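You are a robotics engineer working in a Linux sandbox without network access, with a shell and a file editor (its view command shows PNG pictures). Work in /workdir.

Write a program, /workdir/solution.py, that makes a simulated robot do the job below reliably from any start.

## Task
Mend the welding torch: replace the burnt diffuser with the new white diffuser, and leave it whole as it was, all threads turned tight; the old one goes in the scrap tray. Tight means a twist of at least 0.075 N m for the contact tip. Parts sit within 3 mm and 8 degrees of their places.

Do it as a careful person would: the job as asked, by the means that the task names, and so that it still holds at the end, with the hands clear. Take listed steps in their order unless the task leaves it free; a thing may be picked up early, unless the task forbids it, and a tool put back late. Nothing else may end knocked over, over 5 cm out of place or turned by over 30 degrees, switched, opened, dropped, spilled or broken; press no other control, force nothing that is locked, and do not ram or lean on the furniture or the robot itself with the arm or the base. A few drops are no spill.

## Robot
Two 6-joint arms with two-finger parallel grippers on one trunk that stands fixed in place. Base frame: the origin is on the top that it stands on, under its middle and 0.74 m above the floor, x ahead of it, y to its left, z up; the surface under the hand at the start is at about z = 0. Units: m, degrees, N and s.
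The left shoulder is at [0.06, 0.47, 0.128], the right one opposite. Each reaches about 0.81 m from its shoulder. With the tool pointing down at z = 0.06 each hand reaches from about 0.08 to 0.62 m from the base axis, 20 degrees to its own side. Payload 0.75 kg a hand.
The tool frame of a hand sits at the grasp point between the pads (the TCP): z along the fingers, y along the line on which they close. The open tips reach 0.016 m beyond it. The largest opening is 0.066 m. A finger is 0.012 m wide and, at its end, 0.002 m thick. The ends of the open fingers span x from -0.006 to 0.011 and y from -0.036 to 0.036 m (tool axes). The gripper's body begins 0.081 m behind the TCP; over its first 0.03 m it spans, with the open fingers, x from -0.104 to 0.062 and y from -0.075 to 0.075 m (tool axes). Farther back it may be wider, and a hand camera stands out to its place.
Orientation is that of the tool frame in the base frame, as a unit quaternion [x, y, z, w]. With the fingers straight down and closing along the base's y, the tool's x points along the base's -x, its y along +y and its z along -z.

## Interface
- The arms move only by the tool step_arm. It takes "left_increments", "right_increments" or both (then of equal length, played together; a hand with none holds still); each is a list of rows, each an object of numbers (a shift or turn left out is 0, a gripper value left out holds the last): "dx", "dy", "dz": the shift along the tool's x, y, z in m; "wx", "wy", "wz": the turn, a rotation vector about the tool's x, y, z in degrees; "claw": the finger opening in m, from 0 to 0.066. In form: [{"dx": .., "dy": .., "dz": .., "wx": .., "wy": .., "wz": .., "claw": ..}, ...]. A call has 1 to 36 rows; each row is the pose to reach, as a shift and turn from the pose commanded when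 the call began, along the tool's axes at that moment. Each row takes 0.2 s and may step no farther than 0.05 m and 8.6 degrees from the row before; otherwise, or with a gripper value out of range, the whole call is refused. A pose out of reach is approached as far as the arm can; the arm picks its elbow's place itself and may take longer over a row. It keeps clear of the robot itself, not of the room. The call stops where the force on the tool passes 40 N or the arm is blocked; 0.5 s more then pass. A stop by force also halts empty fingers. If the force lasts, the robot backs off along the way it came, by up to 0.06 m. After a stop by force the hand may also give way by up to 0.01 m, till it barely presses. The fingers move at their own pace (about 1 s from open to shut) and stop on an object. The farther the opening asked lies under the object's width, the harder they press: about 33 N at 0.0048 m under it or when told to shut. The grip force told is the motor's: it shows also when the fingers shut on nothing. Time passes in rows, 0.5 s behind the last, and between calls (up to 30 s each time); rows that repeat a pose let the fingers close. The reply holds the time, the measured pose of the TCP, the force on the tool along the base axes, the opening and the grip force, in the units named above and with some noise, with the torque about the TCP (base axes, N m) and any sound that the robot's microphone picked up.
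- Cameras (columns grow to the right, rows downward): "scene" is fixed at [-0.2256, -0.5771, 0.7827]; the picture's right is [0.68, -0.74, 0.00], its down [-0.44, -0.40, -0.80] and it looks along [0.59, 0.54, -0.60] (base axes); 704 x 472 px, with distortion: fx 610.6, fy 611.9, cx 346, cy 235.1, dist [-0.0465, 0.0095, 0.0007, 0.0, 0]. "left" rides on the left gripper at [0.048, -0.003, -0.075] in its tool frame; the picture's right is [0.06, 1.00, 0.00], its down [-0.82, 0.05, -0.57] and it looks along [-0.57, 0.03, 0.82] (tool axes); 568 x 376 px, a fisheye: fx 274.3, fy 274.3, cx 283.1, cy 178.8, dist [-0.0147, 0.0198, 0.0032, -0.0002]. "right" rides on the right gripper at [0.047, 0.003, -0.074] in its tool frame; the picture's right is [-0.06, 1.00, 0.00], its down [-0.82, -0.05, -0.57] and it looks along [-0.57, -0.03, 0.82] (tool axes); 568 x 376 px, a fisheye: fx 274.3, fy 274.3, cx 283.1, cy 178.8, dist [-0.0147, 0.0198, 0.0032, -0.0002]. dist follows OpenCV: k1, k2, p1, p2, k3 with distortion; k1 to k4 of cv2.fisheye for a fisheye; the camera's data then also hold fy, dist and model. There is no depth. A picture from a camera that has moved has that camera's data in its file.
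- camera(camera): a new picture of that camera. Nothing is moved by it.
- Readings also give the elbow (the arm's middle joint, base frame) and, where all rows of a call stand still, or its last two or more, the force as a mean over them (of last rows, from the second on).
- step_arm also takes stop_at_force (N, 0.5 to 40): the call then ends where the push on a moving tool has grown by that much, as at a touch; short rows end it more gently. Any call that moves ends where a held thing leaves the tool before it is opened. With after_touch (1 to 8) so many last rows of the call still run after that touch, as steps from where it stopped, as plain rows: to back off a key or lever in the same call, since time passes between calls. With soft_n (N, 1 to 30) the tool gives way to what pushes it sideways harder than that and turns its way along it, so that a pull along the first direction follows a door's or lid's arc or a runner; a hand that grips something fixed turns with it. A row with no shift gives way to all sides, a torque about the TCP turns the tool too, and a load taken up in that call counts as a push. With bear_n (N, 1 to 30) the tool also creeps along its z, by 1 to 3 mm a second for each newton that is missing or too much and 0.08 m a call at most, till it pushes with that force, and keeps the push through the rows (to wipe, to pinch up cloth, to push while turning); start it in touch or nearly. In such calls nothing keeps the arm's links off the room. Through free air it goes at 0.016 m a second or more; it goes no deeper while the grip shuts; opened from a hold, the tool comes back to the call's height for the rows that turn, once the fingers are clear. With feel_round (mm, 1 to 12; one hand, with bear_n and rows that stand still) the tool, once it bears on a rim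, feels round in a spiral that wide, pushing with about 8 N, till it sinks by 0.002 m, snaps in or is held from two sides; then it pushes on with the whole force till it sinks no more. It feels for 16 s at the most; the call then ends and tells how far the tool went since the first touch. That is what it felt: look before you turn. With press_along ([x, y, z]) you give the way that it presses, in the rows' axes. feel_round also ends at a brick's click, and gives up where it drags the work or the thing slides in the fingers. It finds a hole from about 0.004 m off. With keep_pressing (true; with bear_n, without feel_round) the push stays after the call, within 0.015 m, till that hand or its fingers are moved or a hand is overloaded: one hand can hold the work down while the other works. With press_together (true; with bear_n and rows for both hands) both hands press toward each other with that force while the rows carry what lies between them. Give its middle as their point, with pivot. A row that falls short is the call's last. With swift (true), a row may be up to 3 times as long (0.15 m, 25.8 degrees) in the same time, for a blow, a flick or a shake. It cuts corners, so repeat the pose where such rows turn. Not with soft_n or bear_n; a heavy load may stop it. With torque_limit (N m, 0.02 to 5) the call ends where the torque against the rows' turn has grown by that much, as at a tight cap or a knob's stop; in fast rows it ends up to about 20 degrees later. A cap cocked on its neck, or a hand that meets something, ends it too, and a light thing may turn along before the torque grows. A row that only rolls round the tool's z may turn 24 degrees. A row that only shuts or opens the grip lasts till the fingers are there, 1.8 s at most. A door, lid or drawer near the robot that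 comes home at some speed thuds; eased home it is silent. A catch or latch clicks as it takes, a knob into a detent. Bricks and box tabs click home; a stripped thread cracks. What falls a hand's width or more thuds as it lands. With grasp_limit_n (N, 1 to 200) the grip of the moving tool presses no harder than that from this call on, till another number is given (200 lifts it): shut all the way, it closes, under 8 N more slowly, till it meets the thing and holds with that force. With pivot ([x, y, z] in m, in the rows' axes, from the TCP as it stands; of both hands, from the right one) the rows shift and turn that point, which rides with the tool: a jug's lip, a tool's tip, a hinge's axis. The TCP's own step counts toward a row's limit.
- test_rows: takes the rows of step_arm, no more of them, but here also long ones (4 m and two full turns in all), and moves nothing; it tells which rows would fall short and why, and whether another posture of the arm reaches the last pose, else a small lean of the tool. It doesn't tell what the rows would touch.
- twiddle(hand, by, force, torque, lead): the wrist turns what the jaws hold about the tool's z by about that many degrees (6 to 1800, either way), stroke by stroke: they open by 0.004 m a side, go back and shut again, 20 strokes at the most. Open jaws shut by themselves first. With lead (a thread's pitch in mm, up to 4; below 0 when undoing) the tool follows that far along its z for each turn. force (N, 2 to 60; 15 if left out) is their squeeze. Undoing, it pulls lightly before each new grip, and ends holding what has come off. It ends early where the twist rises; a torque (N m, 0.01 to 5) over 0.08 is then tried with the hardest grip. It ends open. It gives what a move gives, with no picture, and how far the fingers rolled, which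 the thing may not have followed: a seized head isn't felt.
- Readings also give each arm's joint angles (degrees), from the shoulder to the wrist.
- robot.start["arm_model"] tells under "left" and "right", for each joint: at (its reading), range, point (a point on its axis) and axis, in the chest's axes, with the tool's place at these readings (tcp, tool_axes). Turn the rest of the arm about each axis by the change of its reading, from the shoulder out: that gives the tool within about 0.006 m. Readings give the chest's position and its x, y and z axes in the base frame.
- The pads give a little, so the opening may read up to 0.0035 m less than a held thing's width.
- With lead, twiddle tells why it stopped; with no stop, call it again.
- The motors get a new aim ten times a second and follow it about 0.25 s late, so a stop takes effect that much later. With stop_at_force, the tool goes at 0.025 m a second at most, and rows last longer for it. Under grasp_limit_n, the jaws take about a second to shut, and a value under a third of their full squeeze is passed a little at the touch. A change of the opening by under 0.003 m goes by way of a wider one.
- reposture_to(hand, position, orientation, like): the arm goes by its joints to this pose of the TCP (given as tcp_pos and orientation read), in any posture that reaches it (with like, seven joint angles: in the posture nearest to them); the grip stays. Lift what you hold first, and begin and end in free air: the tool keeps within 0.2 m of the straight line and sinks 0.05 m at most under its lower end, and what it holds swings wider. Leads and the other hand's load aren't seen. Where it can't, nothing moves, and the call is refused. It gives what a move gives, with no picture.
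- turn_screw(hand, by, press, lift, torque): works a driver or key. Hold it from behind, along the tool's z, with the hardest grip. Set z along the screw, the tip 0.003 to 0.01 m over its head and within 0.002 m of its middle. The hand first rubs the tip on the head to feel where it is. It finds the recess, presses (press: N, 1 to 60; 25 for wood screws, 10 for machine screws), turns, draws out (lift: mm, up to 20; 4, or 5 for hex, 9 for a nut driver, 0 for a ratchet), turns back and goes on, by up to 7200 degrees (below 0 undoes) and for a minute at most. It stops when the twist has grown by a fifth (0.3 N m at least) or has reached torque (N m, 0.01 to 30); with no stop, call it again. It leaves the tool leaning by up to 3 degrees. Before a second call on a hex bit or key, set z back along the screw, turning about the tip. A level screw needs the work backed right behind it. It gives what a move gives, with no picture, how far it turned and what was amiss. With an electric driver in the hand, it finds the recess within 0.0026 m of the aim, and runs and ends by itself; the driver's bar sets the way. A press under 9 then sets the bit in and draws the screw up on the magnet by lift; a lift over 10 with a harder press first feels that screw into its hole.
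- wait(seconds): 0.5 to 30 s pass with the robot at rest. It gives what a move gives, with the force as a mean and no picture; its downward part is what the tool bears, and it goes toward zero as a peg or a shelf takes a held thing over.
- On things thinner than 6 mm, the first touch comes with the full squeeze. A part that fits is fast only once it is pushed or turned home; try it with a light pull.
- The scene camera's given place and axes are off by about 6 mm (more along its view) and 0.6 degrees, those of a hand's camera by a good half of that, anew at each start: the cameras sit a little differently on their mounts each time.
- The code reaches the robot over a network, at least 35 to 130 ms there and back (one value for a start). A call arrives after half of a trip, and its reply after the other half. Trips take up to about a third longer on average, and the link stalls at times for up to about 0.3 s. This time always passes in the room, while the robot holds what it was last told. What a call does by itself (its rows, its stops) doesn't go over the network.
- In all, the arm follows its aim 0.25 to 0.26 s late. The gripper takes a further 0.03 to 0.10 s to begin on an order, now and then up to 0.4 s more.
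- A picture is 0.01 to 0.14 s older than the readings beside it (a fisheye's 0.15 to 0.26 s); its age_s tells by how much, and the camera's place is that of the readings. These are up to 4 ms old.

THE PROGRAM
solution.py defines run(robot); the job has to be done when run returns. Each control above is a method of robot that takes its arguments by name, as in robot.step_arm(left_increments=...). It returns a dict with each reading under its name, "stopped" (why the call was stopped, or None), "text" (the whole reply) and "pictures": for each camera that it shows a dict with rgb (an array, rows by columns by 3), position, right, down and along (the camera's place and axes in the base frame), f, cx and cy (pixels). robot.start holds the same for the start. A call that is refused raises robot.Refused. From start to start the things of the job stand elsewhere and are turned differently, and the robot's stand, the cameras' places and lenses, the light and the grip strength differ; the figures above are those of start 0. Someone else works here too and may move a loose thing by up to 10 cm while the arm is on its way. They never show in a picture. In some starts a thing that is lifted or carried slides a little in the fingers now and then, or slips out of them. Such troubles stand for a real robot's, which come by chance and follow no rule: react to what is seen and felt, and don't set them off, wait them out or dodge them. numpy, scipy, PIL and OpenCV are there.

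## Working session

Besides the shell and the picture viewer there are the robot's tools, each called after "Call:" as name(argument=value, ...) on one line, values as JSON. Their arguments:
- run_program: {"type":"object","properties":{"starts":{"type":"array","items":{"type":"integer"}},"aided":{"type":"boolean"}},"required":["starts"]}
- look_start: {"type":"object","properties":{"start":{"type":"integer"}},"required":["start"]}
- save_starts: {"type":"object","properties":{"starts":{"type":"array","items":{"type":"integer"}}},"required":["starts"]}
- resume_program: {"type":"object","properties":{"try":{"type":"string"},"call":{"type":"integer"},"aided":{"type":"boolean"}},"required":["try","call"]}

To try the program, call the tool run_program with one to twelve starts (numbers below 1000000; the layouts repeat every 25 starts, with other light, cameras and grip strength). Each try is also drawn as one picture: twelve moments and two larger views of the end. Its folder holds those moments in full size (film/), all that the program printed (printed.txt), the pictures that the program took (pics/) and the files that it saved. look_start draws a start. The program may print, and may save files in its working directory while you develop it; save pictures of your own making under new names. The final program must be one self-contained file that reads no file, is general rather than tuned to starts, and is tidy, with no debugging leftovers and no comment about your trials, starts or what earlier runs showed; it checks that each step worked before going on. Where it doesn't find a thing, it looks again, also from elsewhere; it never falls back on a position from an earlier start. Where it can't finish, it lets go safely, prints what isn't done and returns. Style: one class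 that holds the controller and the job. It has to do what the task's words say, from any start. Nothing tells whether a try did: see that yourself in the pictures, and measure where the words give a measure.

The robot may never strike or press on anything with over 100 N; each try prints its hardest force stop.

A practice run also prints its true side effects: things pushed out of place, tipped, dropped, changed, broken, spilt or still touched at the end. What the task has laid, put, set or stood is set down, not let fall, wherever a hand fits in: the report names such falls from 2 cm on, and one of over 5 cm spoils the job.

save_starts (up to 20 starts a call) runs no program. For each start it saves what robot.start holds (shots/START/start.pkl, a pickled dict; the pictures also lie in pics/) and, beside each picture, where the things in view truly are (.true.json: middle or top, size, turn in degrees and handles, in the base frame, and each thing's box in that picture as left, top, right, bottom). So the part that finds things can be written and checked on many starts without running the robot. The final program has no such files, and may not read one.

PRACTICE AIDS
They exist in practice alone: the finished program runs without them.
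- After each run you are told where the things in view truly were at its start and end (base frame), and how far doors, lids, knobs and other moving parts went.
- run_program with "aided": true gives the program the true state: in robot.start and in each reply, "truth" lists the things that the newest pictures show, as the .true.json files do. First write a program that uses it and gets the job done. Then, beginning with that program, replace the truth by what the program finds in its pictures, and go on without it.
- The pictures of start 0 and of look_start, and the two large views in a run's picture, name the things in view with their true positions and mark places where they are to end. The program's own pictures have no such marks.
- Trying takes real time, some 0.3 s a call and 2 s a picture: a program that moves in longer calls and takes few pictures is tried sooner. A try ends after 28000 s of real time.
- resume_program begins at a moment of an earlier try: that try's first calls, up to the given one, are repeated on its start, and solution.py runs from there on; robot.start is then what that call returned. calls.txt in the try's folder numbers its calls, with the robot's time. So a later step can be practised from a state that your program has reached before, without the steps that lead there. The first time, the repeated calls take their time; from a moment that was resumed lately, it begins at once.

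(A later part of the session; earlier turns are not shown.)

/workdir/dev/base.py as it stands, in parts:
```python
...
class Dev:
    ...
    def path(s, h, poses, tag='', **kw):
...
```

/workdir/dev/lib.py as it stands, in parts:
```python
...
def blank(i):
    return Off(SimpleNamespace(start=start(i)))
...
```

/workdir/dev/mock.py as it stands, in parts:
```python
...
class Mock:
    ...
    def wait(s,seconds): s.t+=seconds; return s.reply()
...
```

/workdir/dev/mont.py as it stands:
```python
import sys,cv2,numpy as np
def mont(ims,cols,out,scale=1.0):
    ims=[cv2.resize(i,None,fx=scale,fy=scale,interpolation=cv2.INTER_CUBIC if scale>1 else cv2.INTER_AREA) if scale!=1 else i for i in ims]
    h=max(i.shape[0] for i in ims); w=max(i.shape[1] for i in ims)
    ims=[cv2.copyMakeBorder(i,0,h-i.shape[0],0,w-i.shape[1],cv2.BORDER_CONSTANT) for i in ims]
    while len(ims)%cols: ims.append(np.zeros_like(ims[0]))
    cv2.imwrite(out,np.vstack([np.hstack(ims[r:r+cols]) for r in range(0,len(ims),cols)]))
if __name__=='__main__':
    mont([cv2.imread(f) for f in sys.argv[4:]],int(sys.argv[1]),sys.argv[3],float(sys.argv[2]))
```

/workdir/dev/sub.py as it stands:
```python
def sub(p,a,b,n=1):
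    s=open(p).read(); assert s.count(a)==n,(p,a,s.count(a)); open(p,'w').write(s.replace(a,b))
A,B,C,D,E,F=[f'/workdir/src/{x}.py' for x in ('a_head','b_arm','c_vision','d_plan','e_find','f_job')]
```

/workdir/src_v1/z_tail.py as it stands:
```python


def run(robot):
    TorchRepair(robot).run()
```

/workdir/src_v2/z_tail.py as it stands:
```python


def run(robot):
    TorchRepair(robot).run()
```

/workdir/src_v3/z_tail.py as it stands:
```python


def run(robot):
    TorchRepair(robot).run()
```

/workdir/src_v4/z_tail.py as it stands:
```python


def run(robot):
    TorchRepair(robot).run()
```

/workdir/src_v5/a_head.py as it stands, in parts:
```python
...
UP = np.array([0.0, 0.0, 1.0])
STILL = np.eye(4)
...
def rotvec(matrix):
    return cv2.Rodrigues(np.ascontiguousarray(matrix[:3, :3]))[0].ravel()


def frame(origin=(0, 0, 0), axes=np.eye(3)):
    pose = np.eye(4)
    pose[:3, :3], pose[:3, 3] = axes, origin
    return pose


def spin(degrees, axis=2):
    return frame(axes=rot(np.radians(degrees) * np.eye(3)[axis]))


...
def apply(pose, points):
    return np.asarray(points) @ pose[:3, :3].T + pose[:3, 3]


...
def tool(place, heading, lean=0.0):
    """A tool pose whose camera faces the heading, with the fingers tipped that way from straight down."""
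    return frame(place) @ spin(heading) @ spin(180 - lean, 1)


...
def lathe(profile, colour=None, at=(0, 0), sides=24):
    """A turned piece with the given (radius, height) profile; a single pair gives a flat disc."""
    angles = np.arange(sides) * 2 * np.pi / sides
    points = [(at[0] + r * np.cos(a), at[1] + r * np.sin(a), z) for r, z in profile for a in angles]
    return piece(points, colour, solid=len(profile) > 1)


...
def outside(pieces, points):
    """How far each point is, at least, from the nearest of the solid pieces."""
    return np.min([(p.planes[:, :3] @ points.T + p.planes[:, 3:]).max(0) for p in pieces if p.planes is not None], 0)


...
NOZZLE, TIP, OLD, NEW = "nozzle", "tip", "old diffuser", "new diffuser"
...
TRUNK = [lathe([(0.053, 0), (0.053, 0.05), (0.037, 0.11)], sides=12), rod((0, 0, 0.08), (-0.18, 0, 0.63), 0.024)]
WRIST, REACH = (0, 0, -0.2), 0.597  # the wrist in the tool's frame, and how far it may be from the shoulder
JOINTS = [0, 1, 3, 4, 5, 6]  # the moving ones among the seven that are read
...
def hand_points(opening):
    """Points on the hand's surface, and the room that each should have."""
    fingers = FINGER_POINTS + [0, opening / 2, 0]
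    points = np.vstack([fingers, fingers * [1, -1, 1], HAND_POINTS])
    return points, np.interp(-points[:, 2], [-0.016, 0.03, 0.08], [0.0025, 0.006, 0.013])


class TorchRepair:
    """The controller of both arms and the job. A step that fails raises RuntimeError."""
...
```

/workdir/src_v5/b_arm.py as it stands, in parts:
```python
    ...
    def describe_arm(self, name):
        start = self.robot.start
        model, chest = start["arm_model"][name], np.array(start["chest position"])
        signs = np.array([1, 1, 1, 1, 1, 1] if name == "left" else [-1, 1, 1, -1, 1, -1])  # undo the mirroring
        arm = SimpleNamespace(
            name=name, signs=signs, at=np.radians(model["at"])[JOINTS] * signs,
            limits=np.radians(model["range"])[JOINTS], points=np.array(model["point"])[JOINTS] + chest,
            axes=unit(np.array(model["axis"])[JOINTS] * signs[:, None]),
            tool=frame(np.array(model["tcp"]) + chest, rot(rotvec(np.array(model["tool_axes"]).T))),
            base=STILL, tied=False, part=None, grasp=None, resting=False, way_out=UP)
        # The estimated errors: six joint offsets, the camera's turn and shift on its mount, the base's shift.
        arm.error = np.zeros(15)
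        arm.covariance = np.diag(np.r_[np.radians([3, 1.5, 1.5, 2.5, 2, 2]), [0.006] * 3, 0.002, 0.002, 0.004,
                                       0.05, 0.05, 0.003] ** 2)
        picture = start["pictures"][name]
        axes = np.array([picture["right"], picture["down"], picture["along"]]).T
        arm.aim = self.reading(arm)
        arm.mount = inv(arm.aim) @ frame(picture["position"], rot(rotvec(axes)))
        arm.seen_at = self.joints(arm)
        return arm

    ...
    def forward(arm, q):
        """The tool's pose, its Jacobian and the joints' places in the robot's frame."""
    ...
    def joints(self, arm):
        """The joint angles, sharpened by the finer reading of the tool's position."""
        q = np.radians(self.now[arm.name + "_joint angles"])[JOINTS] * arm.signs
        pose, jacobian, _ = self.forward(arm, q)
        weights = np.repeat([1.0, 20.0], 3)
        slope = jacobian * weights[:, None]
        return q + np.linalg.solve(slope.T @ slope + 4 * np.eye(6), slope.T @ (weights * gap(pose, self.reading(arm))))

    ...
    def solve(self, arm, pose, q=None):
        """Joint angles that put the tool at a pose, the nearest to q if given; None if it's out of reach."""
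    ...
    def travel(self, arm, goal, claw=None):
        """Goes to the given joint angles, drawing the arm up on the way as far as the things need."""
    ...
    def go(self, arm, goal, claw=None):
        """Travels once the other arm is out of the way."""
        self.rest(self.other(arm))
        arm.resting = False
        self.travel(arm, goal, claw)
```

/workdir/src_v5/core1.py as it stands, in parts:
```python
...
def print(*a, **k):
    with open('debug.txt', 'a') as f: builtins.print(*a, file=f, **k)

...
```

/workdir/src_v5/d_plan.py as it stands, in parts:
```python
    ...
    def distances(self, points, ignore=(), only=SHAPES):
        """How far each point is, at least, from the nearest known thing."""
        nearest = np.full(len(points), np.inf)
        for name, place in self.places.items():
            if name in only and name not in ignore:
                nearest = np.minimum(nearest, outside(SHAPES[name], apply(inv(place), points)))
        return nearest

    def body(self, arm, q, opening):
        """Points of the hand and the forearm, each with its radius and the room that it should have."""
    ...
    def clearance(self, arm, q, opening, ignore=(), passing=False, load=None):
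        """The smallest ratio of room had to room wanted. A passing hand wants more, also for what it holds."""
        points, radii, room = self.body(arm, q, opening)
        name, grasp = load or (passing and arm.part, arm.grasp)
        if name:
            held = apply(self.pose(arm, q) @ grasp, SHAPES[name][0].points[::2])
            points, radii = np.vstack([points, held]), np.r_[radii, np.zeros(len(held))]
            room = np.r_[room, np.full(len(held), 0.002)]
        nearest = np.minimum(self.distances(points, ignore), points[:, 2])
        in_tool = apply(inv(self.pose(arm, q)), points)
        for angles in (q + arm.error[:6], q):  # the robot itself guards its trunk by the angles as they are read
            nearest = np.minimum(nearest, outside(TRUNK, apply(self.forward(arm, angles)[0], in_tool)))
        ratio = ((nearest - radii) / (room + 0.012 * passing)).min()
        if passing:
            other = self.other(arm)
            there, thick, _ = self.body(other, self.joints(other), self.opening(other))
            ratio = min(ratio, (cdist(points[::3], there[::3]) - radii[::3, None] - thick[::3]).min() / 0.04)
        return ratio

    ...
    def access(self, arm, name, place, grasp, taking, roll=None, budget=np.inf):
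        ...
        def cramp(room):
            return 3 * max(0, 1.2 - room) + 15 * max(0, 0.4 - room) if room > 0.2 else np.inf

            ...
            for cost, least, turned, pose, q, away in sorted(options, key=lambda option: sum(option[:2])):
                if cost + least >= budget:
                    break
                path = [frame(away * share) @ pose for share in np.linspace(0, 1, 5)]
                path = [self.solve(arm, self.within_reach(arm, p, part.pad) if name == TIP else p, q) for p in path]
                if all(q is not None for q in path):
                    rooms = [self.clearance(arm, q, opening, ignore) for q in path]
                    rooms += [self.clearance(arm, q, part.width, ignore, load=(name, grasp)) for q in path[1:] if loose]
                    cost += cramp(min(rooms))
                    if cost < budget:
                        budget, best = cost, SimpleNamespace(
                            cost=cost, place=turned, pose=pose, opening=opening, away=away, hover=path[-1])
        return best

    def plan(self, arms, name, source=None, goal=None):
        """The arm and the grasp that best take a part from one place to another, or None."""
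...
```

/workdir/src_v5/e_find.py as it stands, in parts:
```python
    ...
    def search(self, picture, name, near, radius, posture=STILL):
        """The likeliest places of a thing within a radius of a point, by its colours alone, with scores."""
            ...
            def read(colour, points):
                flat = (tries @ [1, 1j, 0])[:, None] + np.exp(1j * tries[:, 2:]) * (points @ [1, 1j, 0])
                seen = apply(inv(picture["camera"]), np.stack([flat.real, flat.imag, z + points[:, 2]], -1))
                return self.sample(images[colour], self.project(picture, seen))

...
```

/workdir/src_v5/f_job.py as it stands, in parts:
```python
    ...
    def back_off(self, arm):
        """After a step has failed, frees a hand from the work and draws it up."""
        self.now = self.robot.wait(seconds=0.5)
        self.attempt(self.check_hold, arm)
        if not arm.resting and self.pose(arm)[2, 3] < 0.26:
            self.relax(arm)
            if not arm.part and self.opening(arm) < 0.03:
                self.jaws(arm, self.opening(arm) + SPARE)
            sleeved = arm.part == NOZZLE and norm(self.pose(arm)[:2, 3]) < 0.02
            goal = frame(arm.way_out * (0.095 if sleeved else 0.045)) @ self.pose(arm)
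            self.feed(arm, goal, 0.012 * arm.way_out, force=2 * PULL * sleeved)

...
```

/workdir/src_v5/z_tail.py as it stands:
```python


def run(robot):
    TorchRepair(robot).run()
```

```bash
cd /workdir && cat > dev/t19.py <<'E'
exec(open('/workdir/dev/lib.py').read())
import glob
v=blank(0); A={a.name:a for a in v.arms}
R=pickle.load(open('dev/selfc.pkl','rb')); h=hand_points(0.066)[0]
def segd(pts,a,b):
    t=np.clip((pts-a)@(b-a)/((b-a)@(b-a)),0,1); return norm(pts-a-t[:,None]*(b-a),axis=1)
for prof,ru in (([(0.11,0),(0.11,0.14),(0.085,0.2)],0.05),([(0.12,0),(0.12,0.1),(0.1,0.19),(0.06,0.24)],0.0),([(0.12,0),(0.12,0.1),(0.1,0.19),(0.06,0.24)],0.05),([(0.125,0),(0.125,0.09),(0.095,0.2)],0.0)):
    S=[lathe(prof,sides=16)]; d=[]
    for n,q,l in R:
        a=A[n]; pose,_,J=v.forward(a,q); H=apply(pose,h)
        d.append(min(outside(S,H-a.points[1]*[1,1,0]).min(),segd(H,J[1],J[2]).min()-ru if ru else 1))
    d=np.array(d); L=np.array([r[2] for r in R])==1
    print(prof,ru,'pos top',(np.sort(d[L])[-6:]*1e3).round(),'neg barred',(d[~L]<0).mean().round(2))
big=0;tot=0
for f in glob.glob('runs/033_start*/moves.pkl'):
    for m in pickle.load(open(f,'rb')):
        if m['by'].startswith('travel'):
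            tot+=1; a=A[m['arm']]; dq=m['q']-m['q0']; y=abs(np.degrees(dq[5]-dq[0]))
            if y>185: big+=1
print(big,tot)
E
python3 dev/t19.py
```

```text
[(0.11, 0), (0.11, 0.14), (0.085, 0.2)] 0.05 pos top [-11.  -9.  -6.  -6.   0.   5.] neg barred 0.25
[(0.12, 0), (0.12, 0.1), (0.1, 0.19), (0.06, 0.24)] 0.0 pos top [-19. -16. -15. -14.  -9.  -5.] neg barred 0.3
[(0.12, 0), (0.12, 0.1), (0.1, 0.19), (0.06, 0.24)] 0.05 pos top [-19. -16. -15. -14.  -9.  -5.] neg barred 0.3
[(0.125, 0), (0.125, 0.09), (0.095, 0.2)] 0.0 pos top [-18. -17. -17. -16. -14.  -9.] neg barred 0.29
5 276
```

```bash
cd /workdir && python3 - <<'E'
exec(open('dev/sub.py').read())
sub(A, """WRIST, REACH =""", """STAND = [(0.12, 0), (0.12, 0.1), (0.095, 0.2), (0.05, 0.25)]  # the room that an arm's own foot and shoulder take
WRIST, REACH =""")
sub(B if False else A, """            base=STILL, tied=False, part=None, grasp=None, resting=False, way_out=UP)
""", """            base=STILL, tied=False, part=None, grasp=None, resting=False, way_out=UP, aimed_at=[], shunned=[])
        arm.stand = [lathe(STAND, at=arm.points[1][:2], sides=16)]
""") if "way_out=UP)" in open(A).read() else sub(B, """            base=STILL, tied=False, part=None, grasp=None, resting=False, way_out=UP)
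""", """            base=STILL, tied=False, part=None, grasp=None, resting=False, way_out=UP, bound_for=None, shunned=[])
        arm.stand = [lathe(STAND, at=arm.points[1][:2], sides=16)]
""")
E
grep -n "way_out=UP" -A2 src/*.py; cat dev/mock.py | head -120; cat dev/mockall.sh
```

```text
src/b_arm.py:12:            base=STILL, tied=False, part=None, grasp=None, resting=False, way_out=UP, bound_for=None, shunned=[])
src/b_arm.py-13-        arm.stand = [lathe(STAND, at=arm.points[1][:2], sides=16)]
src/b_arm.py-14-        # The estimated errors: six joint offsets, the camera's turn and shift on its mount, the base's shift.
"""Kinematic mock: no pictures; look/spot/find_fixture use the truth. Tests logic, reach and clearances."""
exec(open('/workdir/dev/lib.py').read())
from scipy.spatial.transform import Rotation
import traceback,re,io,contextlib
class Refused(Exception): pass
class Mock:
    Refused=Refused
    def __init__(s,i):
        s.start=start(i); s.v=v=blank(i); v.quiet=True; T=truth(i); o=np.array(T['gas nozzle']['centre'])*[1,1,0]; s.t=0; s.calls=0; s.pics=0
        rng=np.random.default_rng(i)
        for a in v.arms: a.base=frame(-o); a.error[:6]=np.radians(rng.normal(size=6)*[1,1,1,2,1.5,1.5]); a.q=v.joints(a); a.w=.066; a.u=a.q.copy()
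        l=T['torch leaflet']; w=T['white diffuser']; c=np.array(w['centre'])-o
        v.places={'base':STILL,'torch':STILL,'tray':frame((-.05,-.24,0)),'leaflet':frame(np.array(l['centre'])*[1,1,0]-o)@spin(l['yaw']+90)@frame((-.0965,0,0)),**{n:SEATS[n] for n in (NOZZLE,TIP,OLD)}}
        v.places[NEW]=frame(c-[0,0,.012]) if w['tilt']<45 else frame((c[0],c[1],.01))@spin(-80)@spin(90,1)@spin(90)@frame((0,0,-.012))
        s.thread=1440; s.over=0; s.fz={'left':0,'right':0}; s.worst=9; s.reply()
    def reply(s,text=''):
        v=s.v; r=dict(v.now,stopped=None,text=text,time_s=s.t); s.calls+=1
        for a in v.arms:
            P=v.forward(a,a.q)[0]; r[a.name+'_tcp_pos']=P[:3,3].tolist(); r[a.name+'_orientation']=Rotation.from_matrix(P[:3,:3]).as_quat().tolist()
            r[a.name+'_joint angles']=np.insert(np.degrees(a.q*a.signs),2,0).tolist(); r[a.name+'_grip_width']=a.w
            r[a.name+'_wrist_force']=[0,0,s.fz[a.name]]; r[a.name+'_wrist_torque']=[0,0,0.03+(0.3 if a.part==TIP and s.thread>=1440 else 0)]
        v.now=r; return r
    def ik(s,a,P,q):
        for _ in range(12):
            at,J,_=s.v.forward(a,q); g=gap(at,P)
            if norm(g)<1e-7: break
            q=q+np.linalg.solve(J.T@J+1e-8*np.eye(6),J.T@g)
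        assert norm(g)<1e-3 and (q>a.limits[:,0]).all() and (q<a.limits[:,1]).all(),('short',np.degrees(q))
        return q
    def follow(s,a,u):
        v=s.v; B=v.stiction(a,a.q); q=np.clip(a.q,u-B[1],u-B[0]); a.u=u
        s.fz[a.name]=0
        if a.part:
            P=v.pose(a,q)@a.grasp; on=norm(P[:2,3])<(.0025 if a.part==TIP else .006) and P[2,3]>.08 or (a.part==TIP and s.thread>5)
            floor=(PARTS[a.part].seat if on else .004 if P[1,3]<-.17 and P[1,3]>-.3 and abs(P[0,3]+.05)<.05 else 0)
            if a.part==TIP and not on and norm(P[:2,3])<.009 and P[2,3]>.1: floor=STEM_TOP
            if a.part==TIP and on:
                s.thread=min(1440,max(0,s.thread-np.degrees(q[5]-a.q[5]))) if P[2,3]<.147 or s.thread>5 else 0
                if s.thread>5: q=s.ik(a,inv(frame(a.error[12:])@a.base)@frame(-P[:3,3]*[1,1,0])@v.pose(a,q),q+a.error[:6])-a.error[:6]
                floor=.14+(1440-s.thread)/360*PITCH
            if abs(P[2,2])<.5: floor+=PARTS[a.part].width/2
            if (P[2,2]>.9 or abs(P[2,2])<.1) and P[2,3]<floor or (a.part==TIP and s.thread>5):
                s.fz[a.name]=2000*(floor-P[2,3]); goal=inv(frame(a.error[12:])@a.base)@frame(UP*(floor-P[2,3]))@v.pose(a,q); q=s.ik(a,goal,q+a.error[:6])-a.error[:6]
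        a.q=q; s.reply(); s.calls-=1
        pose=v.pose(a); ign=[n for n in PARTS if n in v.places and norm(apply(v.places[n],UP*PARTS[n].hold)-pose[:3,3])<.07]
        c=v.clearance(a,q,a.w,ign)
        if c<s.worst: s.worst=c; s.worst_at=(s.calls,a.name,pose[:3,3].round(3))
    def step_arm(s,**kw):
        v=s.v
        for a in v.arms:
            rows=kw.get(a.name+'_increments')
            if not rows: continue
            assert len(rows)<=36; P0=v.forward(a,a.u)[0]; last=P0
            for r in rows:
                P=P0@frame([r.get(k,0) for k in('dx','dy','dz')],rot(np.radians([r.get(k,0) for k in('wx','wy','wz')]))); g=gap(last,P); last=P
                if norm(g[3:])>.05 or np.degrees(norm(g[:3]))>(24 if set(r)<={'wz','claw'} else 8.6): raise Refused(str(g))
                s.follow(a,s.ik(a,P,a.u)); s.t+=.2
                if 'claw' in r: s.claw(a,r['claw'])
        s.t+=.6; return s.reply()
    def claw(s,a,w):
        v=s.v; T=v.pose(a)
        if a.part and w>PARTS[a.part].width:
            v.places[a.part]=T@a.grasp; a.part=None
        if w<.01 and not a.part:
            for n in (NOZZLE,TIP,OLD,NEW):
                if n in v.places and norm(apply(v.places[n],UP*PARTS[n].length/2)-apply(T,PARTS[n].pad))<.02:
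                    if v.places[n][2,2]<.5: v.places[n]=s.ctl.places[n].copy()
                    a.part,a.grasp=n,inv(T)@v.places.pop(n); a.grasp=frame((0,-apply(a.grasp,UP*PARTS[n].hold)[1],0))@a.grasp; break
        a.w=max(w,PARTS[a.part].width-.001 if a.part else 0)
    def reposture_to(s,hand,position,orientation,like):
        a=s.v.arms[hand=='right']; s.follow(a,s.ik(a,frame(position,Rotation.from_quat(orientation).as_matrix()),a.q)); s.t+=1; return s.reply()
    def wait(s,seconds): s.t+=seconds; return s.reply()
class Sim(Off):
    keep=('carry','MARK','trouble')
    def note(self,*w):
        if not self.quiet or w[0] in self.keep: self.lines.append(' '.join(map(str,w))); 
        if not self.quiet: print(self.robot.calls,*w)
    def calibrate(self,arm,pic): return True
    def develop(self,arm,pic): return {}
    def look(self,arm):
        self.robot.pics+=1; self.check_hold(arm); t=self.robot.v.arms[arm.name=='right']
        if arm.part and norm(gap(arm.grasp,t.grasp)[3:])>.003: arm.grasp=t.grasp.copy()
        return dict(sure=True)
    def find_fixture(self,arm,pic):
        t=self.robot.v.arms[arm.name=='right']; arm.base,arm.error,arm.tied=t.base,t.error.copy(),True; self.other(arm).base=t.base
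        self.places.update({n:self.robot.v.places[n] for n in ('base','torch',NOZZLE,TIP,OLD)}); return True
    def tray_in_place(self,pic): return True
    def make_out(self,pic,name,near,radius):
        P=self.robot.v.places[name]
        if name in PARTS and lies(P):
            c=apply(P,UP*PARTS[name].length/2); P=frame(c-UP*PARTS[name].width/2)@spin(np.degrees(np.arctan2(P[1,2],P[0,2])))@LYING[name]
        if P[2,2]>.9 and name in PARTS and name!=TIP: P=frame(P[:3,3])
        return P,.9+.001*self.robot.pics
if __name__=='__main__':
    verbose='-v' in sys.argv
    for i in [int(a) for a in sys.argv[1:] if a!='-v']:
        m=Mock(i); v=m.ctl=Sim(m); v.lines=[]; v.quiet=not verbose; t=time.time(); end='ok'
        try:
            with contextlib.redirect_stdout(sys.stdout if verbose else io.StringIO()): v.run()
        except SystemExit: end='exit'
        except Exception as e: end=traceback.format_exc()[-900:] if verbose or not isinstance(e,RuntimeError) else repr(e)
        print(i,end,v.undone(),f'sim {m.t:.0f}s calls {m.calls} pics {m.pics} cpu {time.time()-t:.0f} worst {m.worst:.2f}',m.worst_at[2] if m.worst<1 else '','|',';'.join(dict.fromkeys(re.sub(r'carry (...)\w*( diffuser)? (.)\w* (\S+ \S+) .*',r'\1 \3 \4',l) for l in v.lines if not verbose)),flush=True)
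cd /workdir
OMP_NUM_THREADS=1 timeout 570 python3 dev/mock.py 0 1 2 3 4 5 6 7 8 9 10 11 > /tmp/m1.txt 2>&1 &  OMP_NUM_THREADS=1 timeout 570 python3 dev/mock.py 12 13 14 15 16 17 18 19 20 21 22 23 24 > /tmp/m2.txt 2>&1; wait; cat /tmp/m1.txt /tmp/m2.txt | cut -c1-230
```

```bash
cd /workdir && python3 - <<'E'
exec(open('dev/sub.py').read())
sub(D, """        for angles in (q + arm.error[:6], q):  # the robot itself guards its trunk by the angles as they are read
            nearest = np.minimum(nearest, outside(TRUNK, apply(self.forward(arm, angles)[0], in_tool)))
""", """        for angles in (q + arm.error[:6], q):  # the robot itself guards its body by the angles as they are read
            nearest = np.minimum(nearest, outside(TRUNK + arm.stand, apply(self.forward(arm, angles)[0], in_tool)))
""")
sub(D, """                    cost += cramp(min(rooms))
""", """                    cost += cramp(min(rooms)) + sum(0.6 * np.exp(-4 * norm(path[-1] - bad) ** 2) for bad in arm.shunned)
""")
sub(B, """        arm.resting = False
        self.travel(arm, goal, claw)""", """        arm.resting, arm.bound_for = False, goal
        self.travel(arm, goal, claw)""")
sub(F, '''        """After a step has failed, frees a hand from the work and draws it up."""
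        self.now = self.robot.wait(seconds=0.5)
''', '''        """After a step has failed, frees a hand from the work and draws it up. Its posture is shunned from then on."""
        if arm.bound_for is not None and not arm.resting:
            arm.shunned.append(arm.bound_for)
        self.now = self.robot.wait(seconds=0.5)
''')
E
cat > dev/e21.py <<'E'
def run(robot):
    job = TorchRepair(robot); rng = np.random.default_rng(1); out = []
    for arm in job.arms:
        q0 = job.joints(arm); n = 0
        while n < 300:
            az, r, z = rng.uniform(-1.9, 1.9), rng.uniform(0.05, 0.24), rng.uniform(0.015, 0.1) if rng.random() < 0.6 else rng.uniform(0.1, 0.4)
            pose = tool([r * np.cos(az), r * np.sin(az), z], rng.uniform(0, 360), rng.uniform(0, 66)) @ spin(rng.uniform(0, 360))
            q = job.solve(arm, pose)
            if q is None or apply(pose, hand_points(0.066)[0])[:, 2].min() < 0.003: continue
            qs = q0 + (q - q0) * np.r_[np.linspace(0, 0.6, 9)[1:], np.linspace(0.6, 1, 29)[1:]][:, None]
            cs = [inv(arm.aim) @ job.forward(arm, a)[0] for a in qs]
            if max(norm(rotvec(c)) for c in cs) > 2.9: continue
            n += 1
            rows = [dict(zip(("dx", "dy", "dz", "wx", "wy", "wz"), np.r_[c[:3, 3], np.degrees(rotvec(c))].tolist())) for c in cs]
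            try: text = robot.test_rows(**{arm.name + "_increments": rows})["text"]
            except robot.Refused as e: text = "REFUSED " + str(e)
            out.append(dict(arm=arm.name, qs=qs, text=text))
        pickle.dump(out, open("probe.pkl", "wb"))
E
python3 dev/build.py dev dev/e21.py
```

```text
1693 lines
```

Call:
run_program(starts=[47], aided=true)

```text
start 47: the program ran to its end; ended at 31 s after 600 calls; force stops 0; side effects: none; picture: runs/039_start47/film.png
truly, at the start (base frame, m): white diffuser middle [0.165, 0.305, 0.012], turned -153.0 degrees; contact tip middle [0.26, 0.15, 0.163], turned -90.0 degrees; gas nozzle middle [0.26, 0.15, 0.145], turned -90.0 degrees; torch scrap top [0.21, -0.09, 0.004], turned -90.0 degrees; torch leaflet middle [0.52, 0.217, 0.133], turned -94.0 degrees
truly, at the end (base frame, m): white diffuser middle [0.165, 0.305, 0.012], turned -153.0 degrees; contact tip middle [0.26, 0.15, 0.163], turned -90.0 degrees; gas nozzle middle [0.26, 0.15, 0.145], turned -90.0 degrees; torch scrap top [0.21, -0.09, 0.004], turned -90.0 degrees; torch leaflet middle [0.52, 0.217, 0.133], turned -94.0 degrees
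```

```bash
cd /workdir && cat > dev/t20.py <<'E'
exec(open('/workdir/dev/lib.py').read())
import re,collections
P=pickle.load(open('runs/039_start47/probe.pkl','rb'))
v=blank(47 % 25); A={a.name:a for a in v.arms}; c=collections.Counter(); R=[]
for p in P:
    m=re.search(r'\(row (\d+): ([^;]*);',p['text']); c[m[2] if m else p['text'][:40]]+=1
    n=int(m[1])-1 if m else 36
    R+=[(A[p['arm']],q,0) for q in p['qs'][max(0,n-3):n]]
    if m and 'body' in m[2]: R.append((A[p['arm']],p['qs'][n],1))
print(c)
D=[]
for a,q,l in R:
    pts,rad,room=v.body(a,q,0.066); d=outside(TRUNK,pts)-rad; i=d.argmin(); D.append((d[i],l,pts[i],i-len(pts),apply(inv(v.forward(a,q)[0]),pts[i]),(d/room).min()))
pos=sorted([d for d in D if d[1]],key=lambda d:-d[0])
print(len(pos),np.percentile([d[0]*1e3 for d in pos],[0,25,50,75,90,100]).round(), 'uncovered',sum(d[5]>0.2 for d in pos))
for d in pos[:22]: print(round(d[0]*1e3),round(d[5],2),(d[2]*1e3).round(),d[3],(d[4]*1e3).round())
print('neg barred',np.mean([d[5]<0.2 for d in D if not d[1]]))
E
python3 dev/t20.py
```

```text
Counter({'every row is in reach': 479, "the arm would meet the robot's body": 121})
121 [-33. -18. -13.  -9.  -5.   3.] uncovered 0
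3 0.13 [ -2.   7. 298.] -8 [ -39.  -72. -206.]
2 0.08 [  8.  -6. 266.] -8 [ -27.  -32. -270.]
1 0.07 [-11. -11. 316.] -7 [  11.   52. -187.]
1 0.04 [ 13.  10. 241.] -7 [  38.  -37. -212.]
0 0.0 [ 13.   5. 247.] -8 [ -70.  -28. -233.]
-2 -0.11 [ -1.  13. 272.] -7 [ -13.  -53. -199.]
-3 -0.4 [ 18.  29. 107.] -497 [-24. -60. -45.]
-4 -0.3 [-28.  -2. 224.] -387 [  12.  -75. -105.]
-5 -1.9 [ 21. -42.  25.] -534 [ -5. -33.   9.]
-5 -0.38 [-53.   9. 288.] -468 [ -24.  -75. -105.]
-5 -0.79 [ 18.  26. 105.] -573 [ 19.  56. -32.]
-5 -0.27 [ 10.   5. 236.] -8 [   0.  -81. -192.]
-5 -0.41 [-34. -13. 222.] -411 [   0.  -75. -105.]
-5 -0.5 [-1. 35. 96.] -485 [-29. -65. -65.]
-6 -0.43 [-19. -17. 142.] -100 [-115.   -0.  -90.]
-6 -0.46 [-61.  -4. 317.] -436 [-24.  75. -75.]
-6 -1.36 [-12. -14. 144.] -184 [ 62. -15. -81.]
-6 -1.0 [-44.   2. 262.] -505 [-20. -56. -32.]
-6 -0.49 [-17.   9. 171.] -363 [  24.  -75. -105.]
-7 -0.52 [-15.   1. 173.] -182 [  62.    0. -122.]
-7 -0.57 [-29. -14. 183.] -331 [ 24.  75. -75.]
-7 -0.57 [-33.  -5. 222.] -361 [ 24. -75. -75.]
neg barred 0.1288888888888889
```

```bash
cd /workdir && bash dev/mockall.sh; cat dev/mdrop.py | head -40
```

```text
0 ok  sim 671s calls 460 pics 31 cpu 47 worst 0.40 [ 0.045 -0.022  0.05 ] | new l 33 3.52;noz l 0 0.01;old r 42 1.14;new r 42 1.03
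1 ok  sim 609s calls 417 pics 28 cpu 18 worst 0.95 [ 0.    -0.     0.148] | noz l 0 0.03;old r 15 0.31;new r 15 0.79
2 ok  sim 684s calls 466 pics 31 cpu 62 worst 0.44 [0.045 0.04  0.061] | new l 57 6.02;noz l 0 0.05;old r 42 1.15;new r 42 1.05
3 ok  sim 618s calls 423 pics 28 cpu 24 worst 1.01  | noz l 15 0.26;old r 25 0.68;new r -33 1.1
4 ok  sim 696s calls 485 pics 31 cpu 32 worst 0.27 [-0.002  0.     0.148] | new l 57 3.05;noz l 0 0.01;old r 33 0.95;new r 33 0.63
5 ok  sim 650s calls 455 pics 31 cpu 22 worst 1.01  | noz r 15 0.26;old l 42 0.78;new l 25 0.63;old r 0 0.03
6 ok  sim 682s calls 480 pics 31 cpu 18 worst 0.94 [ 0.    -0.     0.148] | new l 0 0.0;noz l 0 0.0;old r 25 0.69;new r 25 0.45
7 ok  sim 651s calls 445 pics 28 cpu 20 worst -0.55 [-0.003 -0.004  0.148] | noz l 15 0.26;old l 42 0.96;new l 0 0.02
8 ok  sim 656s calls 451 pics 31 cpu 34 worst 0.93 [0.001 0.    0.148] | new l 0 1.01;noz l 0 0.01;old r 15 0.35;new r 15 0.27
9 ok  sim 624s calls 432 pics 28 cpu 24 worst 0.62 [ 0.001 -0.     0.147] | noz l 15 0.26;old r 0 0.02;new r 33 0.67
10 ok  sim 643s calls 449 pics 31 cpu 38 worst 0.91 [0.041 0.11  0.137] | new l 0 0.01;noz l 0 0.01;old r 15 0.31;new r 42 1.63
11 ok  sim 623s calls 426 pics 28 cpu 16 worst 0.88 [0.    0.001 0.148] | noz l 0 0.01;old r 15 0.39;new r 15 0.28
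12 ok  sim 680s calls 478 pics 31 cpu 24 worst -0.16 [ 0.002 -0.003  0.148] | new l -15 0.44;noz l 0 0.02;old r 33 0.94;new r 33 0.68
13 ok  sim 625s calls 431 pics 28 cpu 23 worst -0.68 [-0.002  0.005  0.147] | noz l 15 0.26;old r 0 0.01;new r 15 0.43
14 ok  sim 644s calls 447 pics 28 cpu 33 worst 0.24 [-0.002 -0.001  0.148] | noz l 0 0.06;old r 25 0.74;new r 25 2.39
15 ok  sim 635s calls 441 pics 28 cpu 20 worst 0.96 [ 0.    -0.     0.148] | noz l 0 0.01;old r 15 0.36;new r 25 0.43
16 ok  sim 656s calls 447 pics 28 cpu 23 worst -0.27 [0.002 0.004 0.147] | noz l 15 0.26;old l 50 1.94;new l 0 0.04
17 ok  sim 628s calls 434 pics 31 cpu 20 worst 1.09  | new l 0 0.03;noz l 0 0.03;old r 33 0.96;new r 33 0.58
18 ok  sim 669s calls 469 pics 31 cpu 55 worst -0.66 [-0.002  0.005  0.147] | new l -25 2.04;noz l 15 0.28;old r 0 0.06;new r 15 0.28
19 ok  sim 657s calls 457 pics 31 cpu 31 worst 1.01  | new l 15 1.05;noz l 15 0.25;old r 25 0.69;new r 25 0.43
20 ok  sim 655s calls 457 pics 31 cpu 21 worst 1.02  | new l 0 0.01;noz l 0 0.01;old r 15 0.3;new r 15 0.26
21 ok  sim 685s calls 481 pics 31 cpu 20 worst 0.97 [ 0.    -0.     0.148] | new l 0 0.04;noz l 0 0.04;old r 25 0.71;new r 25 0.44
22 ok  sim 636s calls 439 pics 31 cpu 70 worst 0.32 [-0.094  0.147  0.033] | new l 0 3.14;noz l 0 0.01;old r 33 0.96;new r 33 0.58
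23 ok  sim 667s calls 466 pics 31 cpu 21 worst 0.23 [-0.002 -0.001  0.148] | new l 0 0.29;noz l 0 0.05;old r 25 0.71;new r 25 0.43
24 ok  sim 645s calls 448 pics 31 cpu 20 worst 1.01  | new l 0 0.02;noz l 15 0.26;old r 25 0.69;new r 25 0.45
# mock with a part dropped at a random lying place: mdrop.py seed layouts...
import sys; sys.argv,args=sys.argv[:1],sys.argv[1:]
exec(open('/workdir/dev/mock.py').read().split("if __name__")[0])
verbose='-v' in args; args=[a for a in args if a!='-v']
class Drop(Sim):
    tag=None
    def mark(self,tag): self.tag=tag
    def drive(self,arm,commands,claw=None):
        super().drive(arm,commands,claw)
        if self.drop and arm.part==self.drop[0] and self.tag==self.drop[1] and sys._getframe(1).f_code.co_name=='travel':
            n=arm.part; v=self.robot.v; t=v.arms[arm.name=='right']; t.part=None; t.w=0; self.drop=None
            for _ in range(999):
                P=frame(self.pose(arm)[:3,3]*[.5,.5,0]+self.rng.normal(size=3)*[.06,.06,0])@spin(self.rng.uniform(0,360))@LYING[n]
                b=apply(inv(arm.base),P[:3,3])
                if v.distances(apply(P,np.vstack([p.points for p in SHAPES[n]]))).min()>0 and b[0]>.08: break
            v.places[n]=P; self.lines.append(f"DROP {n} {(apply(P,UP*PARTS[n].length/2)[:2]*1e3).round()} {np.degrees(np.arctan2(P[1,2],P[0,2])):.0f}")
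            self.now=self.robot.reply(); self.check_hold(arm)
for i in map(int,args[1:]):
    m=Mock(i); v=m.ctl=Drop(m); v.lines=[]; v.quiet=not verbose; t=time.time(); end='ok'; v.rng=np.random.default_rng([int(args[0]),i])
    v.drop=[(NOZZLE,'nozzle'),(TIP,'old'),(NOZZLE,'close'),(TIP,'screw'),(NEW,'new'),(OLD,'old')][(i+int(args[0]))%6]
    try:
        with contextlib.redirect_stdout(sys.stdout if verbose else io.StringIO()): v.run()
    except Exception as e: end=traceback.format_exc()[-900:]
    print(i,end,v.undone(),f'calls {m.calls} cpu {time.time()-t:.0f} worst {m.worst:.2f}','|',';'.join(dict.fromkeys(re.sub(r'carry (...)\w*( diffuser)? (.)\w* (\S+ \S+) .*',r'\1 \3 \4',l) for l in v.lines if not verbose)),flush=True)
```

```bash
cd /workdir && OMP_NUM_THREADS=1 python3 dev/mock.py 13 -v 2>&1 | grep -A45 "creep\|line up" | grep -v "^--" | head -60 | cut -c1-150; grep -B12 "pinch" runs/033_start7/debug.txt | head -40 | cut -c1-120
```

```text
222    line up [1.97 0.01 7.96]
223 pinch 0.017 [1.97 0.01 7.96]
225    feed [12.  12.  14.3] [ 0.1 -0.1] None
226    feed [12.  12.   2.4] [ 0.1 -0.2] None
227    feed [ 2.4  2.4 -0. ] [ 0. -0.] None
227    settle [-0. -0.  0.] [ 0.   -0.01 -0.  ]
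228 grip tip 0.013999999999999999
232    feed [-12.   12.   13.9] [ 0.1 -0.1] None
233    feed [-12.   12.    1.9] [ 0.  -0.1] None
234    feed [-1.9  1.9  0. ] [-0.   0.1] None
234    line up [2.01 0.04 7.97]
235 pinch 0.017 [2.01 0.04 7.97]
237    feed [12.  12.  13.8] [ 0.1 -0.1] None
238    feed [12.  12.   1.8] [ 0.1 -0.2] None
239    feed [ 1.8  1.8 -0. ] [ 0. -0.] None
239    settle [-0. -0.  0.] [ 0.   -0.01 -0.  ]
240 grip tip 0.013999999999999999
244    settle [-2.4  -1.1   0.29] [-0.44  4.19  0.26]
245    settle [-0.05  0.26  0.09] [ 0.48 -1.07  0.01]
246    settle [0.22 0.38 0.  ] [ 0.05 -0.06  0.  ]
247 grip tip 0.013999999999999999
249 wind 240 False -112.3 0.03
253    settle [1.29 0.83 0.09] [ 0.38 -1.95  0.04]
254    settle [-0.06  0.13 -0.02] [ 0.09 -0.18  0.12]
255 grip tip 0.013999999999999999
257 wind 240 True -112.2 0.33
258    creep 241.8 0.33
260    settle [-0.01  0.02 -0.11] [ 0.16 -2.11 -0.27]
261    settle [0.53 0.07 0.  ] [ 0.   -0.12 -0.28]
262 grip tip 0.013999999999999999
267    feed [-12.   12.   13.6] [ 0.1 -0.2] None
268    feed [-12.   12.    1.6] [ 0.1 -0.2] None
269    feed [-1.6  1.6 -0. ] [-0.  0.] None
269    line up [ 2.   -0.01  8.  ]
270 pinch 0.017 [ 2.   -0.01  8.  ]
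272    feed [12.  12.  13.5] [ 0.1 -0.2] None
273    feed [12.  12.   1.5] [ 0.1 -0.2] None
274    feed [ 1.5  1.6 -0. ] [ 0. -0.] None
274    settle [-0. -0.  0.] [ 0.   -0.01 -0.  ]
275 grip tip 0.013999999999999999
279    feed [-12.   12.   13.2] [ 0.1 -0.2] None
280    feed [-12.   12.    1.2] [ 0.1 -0.2] None
281    feed [-1.2  1.2 -0. ] [-0.  0.] None
281    line up [ 1.99 -0.    8.  ]
282 pinch 0.017 [ 1.99 -0.    8.  ]
284    feed [12.  12.  13.2] [ 0.1 -0.2] None
285    feed [12.  12.   1.2] [ 0.1 -0.2] None
286    feed [ 1.2  1.2 -0. ] [ 0. -0.] None
286    settle [-0. -0.  0.] [ 0. -0. -0.]
287 grip tip 0.013999999999999999
290    settle [1.28 0.38 0.4 ] [ 1.69  0.28 -0.29]
291    settle [-0.12  0.27 -0.05] [ 0.08 -0.08  0.04]
292 grip tip 0.013999999999999999
294 wind 240 True -113.8 0.33
295    creep 241.8 0.33
297    settle [-0.12  0.27 -0.1 ] [ 0.17 -1.78  0.04]
298    settle [0.35 0.3  0.01] [ 0.05 -0.09  0.04]
299 grip tip 0.013999999999999999
304    feed [-12.   12.   13.2] [ 0.1 -0.2] None
305    feed [-12.   12.    1.2] [ 0.1 -0.2] None
[309 472s]    settle [-0.03 -0.3   0.69] [-1.45  0.38 -0.52]
[310 473s]    settle [-0.03  0.11 -0.06] [-0.69 -0.47 -0.73]
[311 475s] grip tip 0.0141
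[313 484s] wind 240 False -124.1 0.019
[317 490s]    settle [0.09 0.18 0.45] [-1.79  0.38 -0.95]
[318 492s]    settle [ 0.11 -0.25 -0.61] [0.04 0.33 0.17]
[319 493s] grip tip 0.0141
[321 504s] wind 240 False -123.2 0.017
[321 504s] MARK centre call 321 cpu 34
[325 510s]    feed [-12.   11.6  13.2] [-0.2 -0.4] [3.07, 6.19, 2.74]
[326 511s]    feed [-12.   13.1   0. ] [-0.  -0.1] [3.42, 6.91, 2.4]
[326 511s]    line up [1.96 0.03 7.95]
[327 512s] pinch 0.0186 [ 2.69 -0.52  8.45]
--
[330 516s]    feed [12.  10.8  2. ] [-0.3 -0.2] [-2.29, -5.06, -3.54]
[331 517s]    feed [2.  1.2 0.8] [0.1 0.1] [-1.48, -3.49, -3.63]
[331 517s]    settle [ 0.02  0.1  -0.03] [0.08 0.13 0.79]
[332 519s] grip tip 0.0141
[336 524s]    feed [-12.   13.5  13.4] [-0.1  0.2] [3.55, 6.94, 2.55]
[337 525s]    feed [-12.   13.7  -0.4] [0.4 0.1] [2.95, 7.62, 2.39]
[337 525s]    line up [ 2.09 -0.42  8.37]
[338 527s]    line up [ 2.01 -0.46  8.37]
[339 528s]    line up [1.5  0.89 8.16]
[340 529s]    line up [1.9  0.66 8.16]
[341 530s]    line up [ 2.3  -1.27  8.3 ]
[342 532s]    line up [1.85 0.03 7.78]
[343 533s] pinch 0.0186 [1.85 0.16 7.96]
--
[364 572s] grip tip 0.0141
[366 579s]   TEXT step_arm stopped in row 17 (right hand): the torque grew by the amount asked; the commanded pose is no
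[368 584s] wind 240 True -92.9 0.06
[369 585s]    creep 210.6 0.28
[372 588s]    settle [-0.32  0.66 -0.47] [-2.57  0.6   0.88]
[373 590s]    settle [-0.56  0.19  0.29] [-0.62 -0.14 -1.39]
[374 591s] grip tip 0.0141
[375 592s] MARK centre call 375 cpu 34
[379 597s]    feed [-12.   13.   13.7] [-0.   0.4] [2.95, 7.22, 2.53]
[380 599s]    feed [-12.   13.7  -0.1] [0.2 0.6] [3.29, 7.56, 2.33]
[380 599s]    line up [2.46 0.53 8.04]
[381 600s]    line up [2.09 0.04 8.25]
```

```bash
cd /workdir && sed -i 's/m.worst_at\[2\] if m.worst<1 else/m.worst_at if m.worst<.5 else/' dev/mock.py && OMP_NUM_THREADS=1 python3 dev/mock.py 13 -v > /tmp/o.txt 2>&1; tail -1 /tmp/o.txt | cut -c1-200; n=$(tail -1 /tmp/o.txt | sed 's/.*worst [-0-9.]* (\([0-9]*\),.*/\1/'); awk -v n=$n '$1>=n-8 && $1<=n+3' /tmp/o.txt | cut -c1-120
```

```text
13 ok  sim 625s calls 431 pics 28 cpu 23 worst -0.68 (342, 'left', array([-0.002,  0.005,  0.147])) | 
334 grip tip 0.013999999999999999
339    feed [-12.   12.   13.2] [ 0.1 -0.2] None
340    feed [-12.   12.    1.2] [ 0.1 -0.2] None
341    feed [-1.2  1.2 -0. ] [-0.  0.] None
341    line up [ 2. -0.  8.]
342 pinch 0.017 [ 2. -0.  8.]
344    feed [12.  12.  13.2] [ 0.1 -0.2] None
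345    feed [12.  12.   1.2] [ 0.1 -0.2] None
```

```bash
cd /workdir && cat > dev/cover.py <<'E'
import sys; sys.argv,args=sys.argv[:1],sys.argv[1:]
exec(open('/workdir/dev/mock.py').read().split("if __name__")[0])
for i in map(int,args):
    m=Mock(i); v=m.v; rng=np.random.default_rng(i); P0=v.places.pop(NEW); out=[]
    c0=apply(P0,UP*.012); n=0
    while n<8:
        a,r=rng.uniform(0,6.28),rng.uniform(.03,.1); c=c0+[r*np.cos(a),r*np.sin(a),0]
        P=frame((c[0],c[1],0)); v.places.pop(NEW,None)
        if v.distances(np.array([[c[0],c[1],z] for z in (.001,.012,.024)])).min()<.0115: continue
        b=apply(inv(v.arms[0].base),P[:3,3])
        if norm(b[:2])<.07 or norm(b[:2]-[.06,.47])<.11: continue
        n+=1; v.places[NEW]=P; p=v.plan(v.arms,NEW,P)
        if not p or p.cost>4: out.append(f"{'NONE' if not p else round(p.cost,1)}@{(b[:2]*1e3).round()}/t{(c[:2]*1e3).round()}")
    print(i,*out,flush=True)
E
(OMP_NUM_THREADS=1 timeout 560 python3 dev/cover.py 0 1 2 3 4 5 6 7 8 9 10 11 > /tmp/m1.txt 2>&1 &  OMP_NUM_THREADS=1 timeout 560 python3 dev/cover.py 12 13 14 15 16 17 18 19 20 21 22 23 24 > /tmp/m2.txt 2>&1; wait); cat /tmp/m1.txt /tmp/m2.txt | cut -c1-200; grep -h "no longer" runs/0*/printed.txt | wc -l
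```

```text
0
1
2
3
4
5
6
7
8
9
10
11
12
13
14
15
16
17
18
19
20
21
22
23
24
8
```

```bash
cd /workdir && python3 dev/build.py dev
```

```text
1674 lines
```

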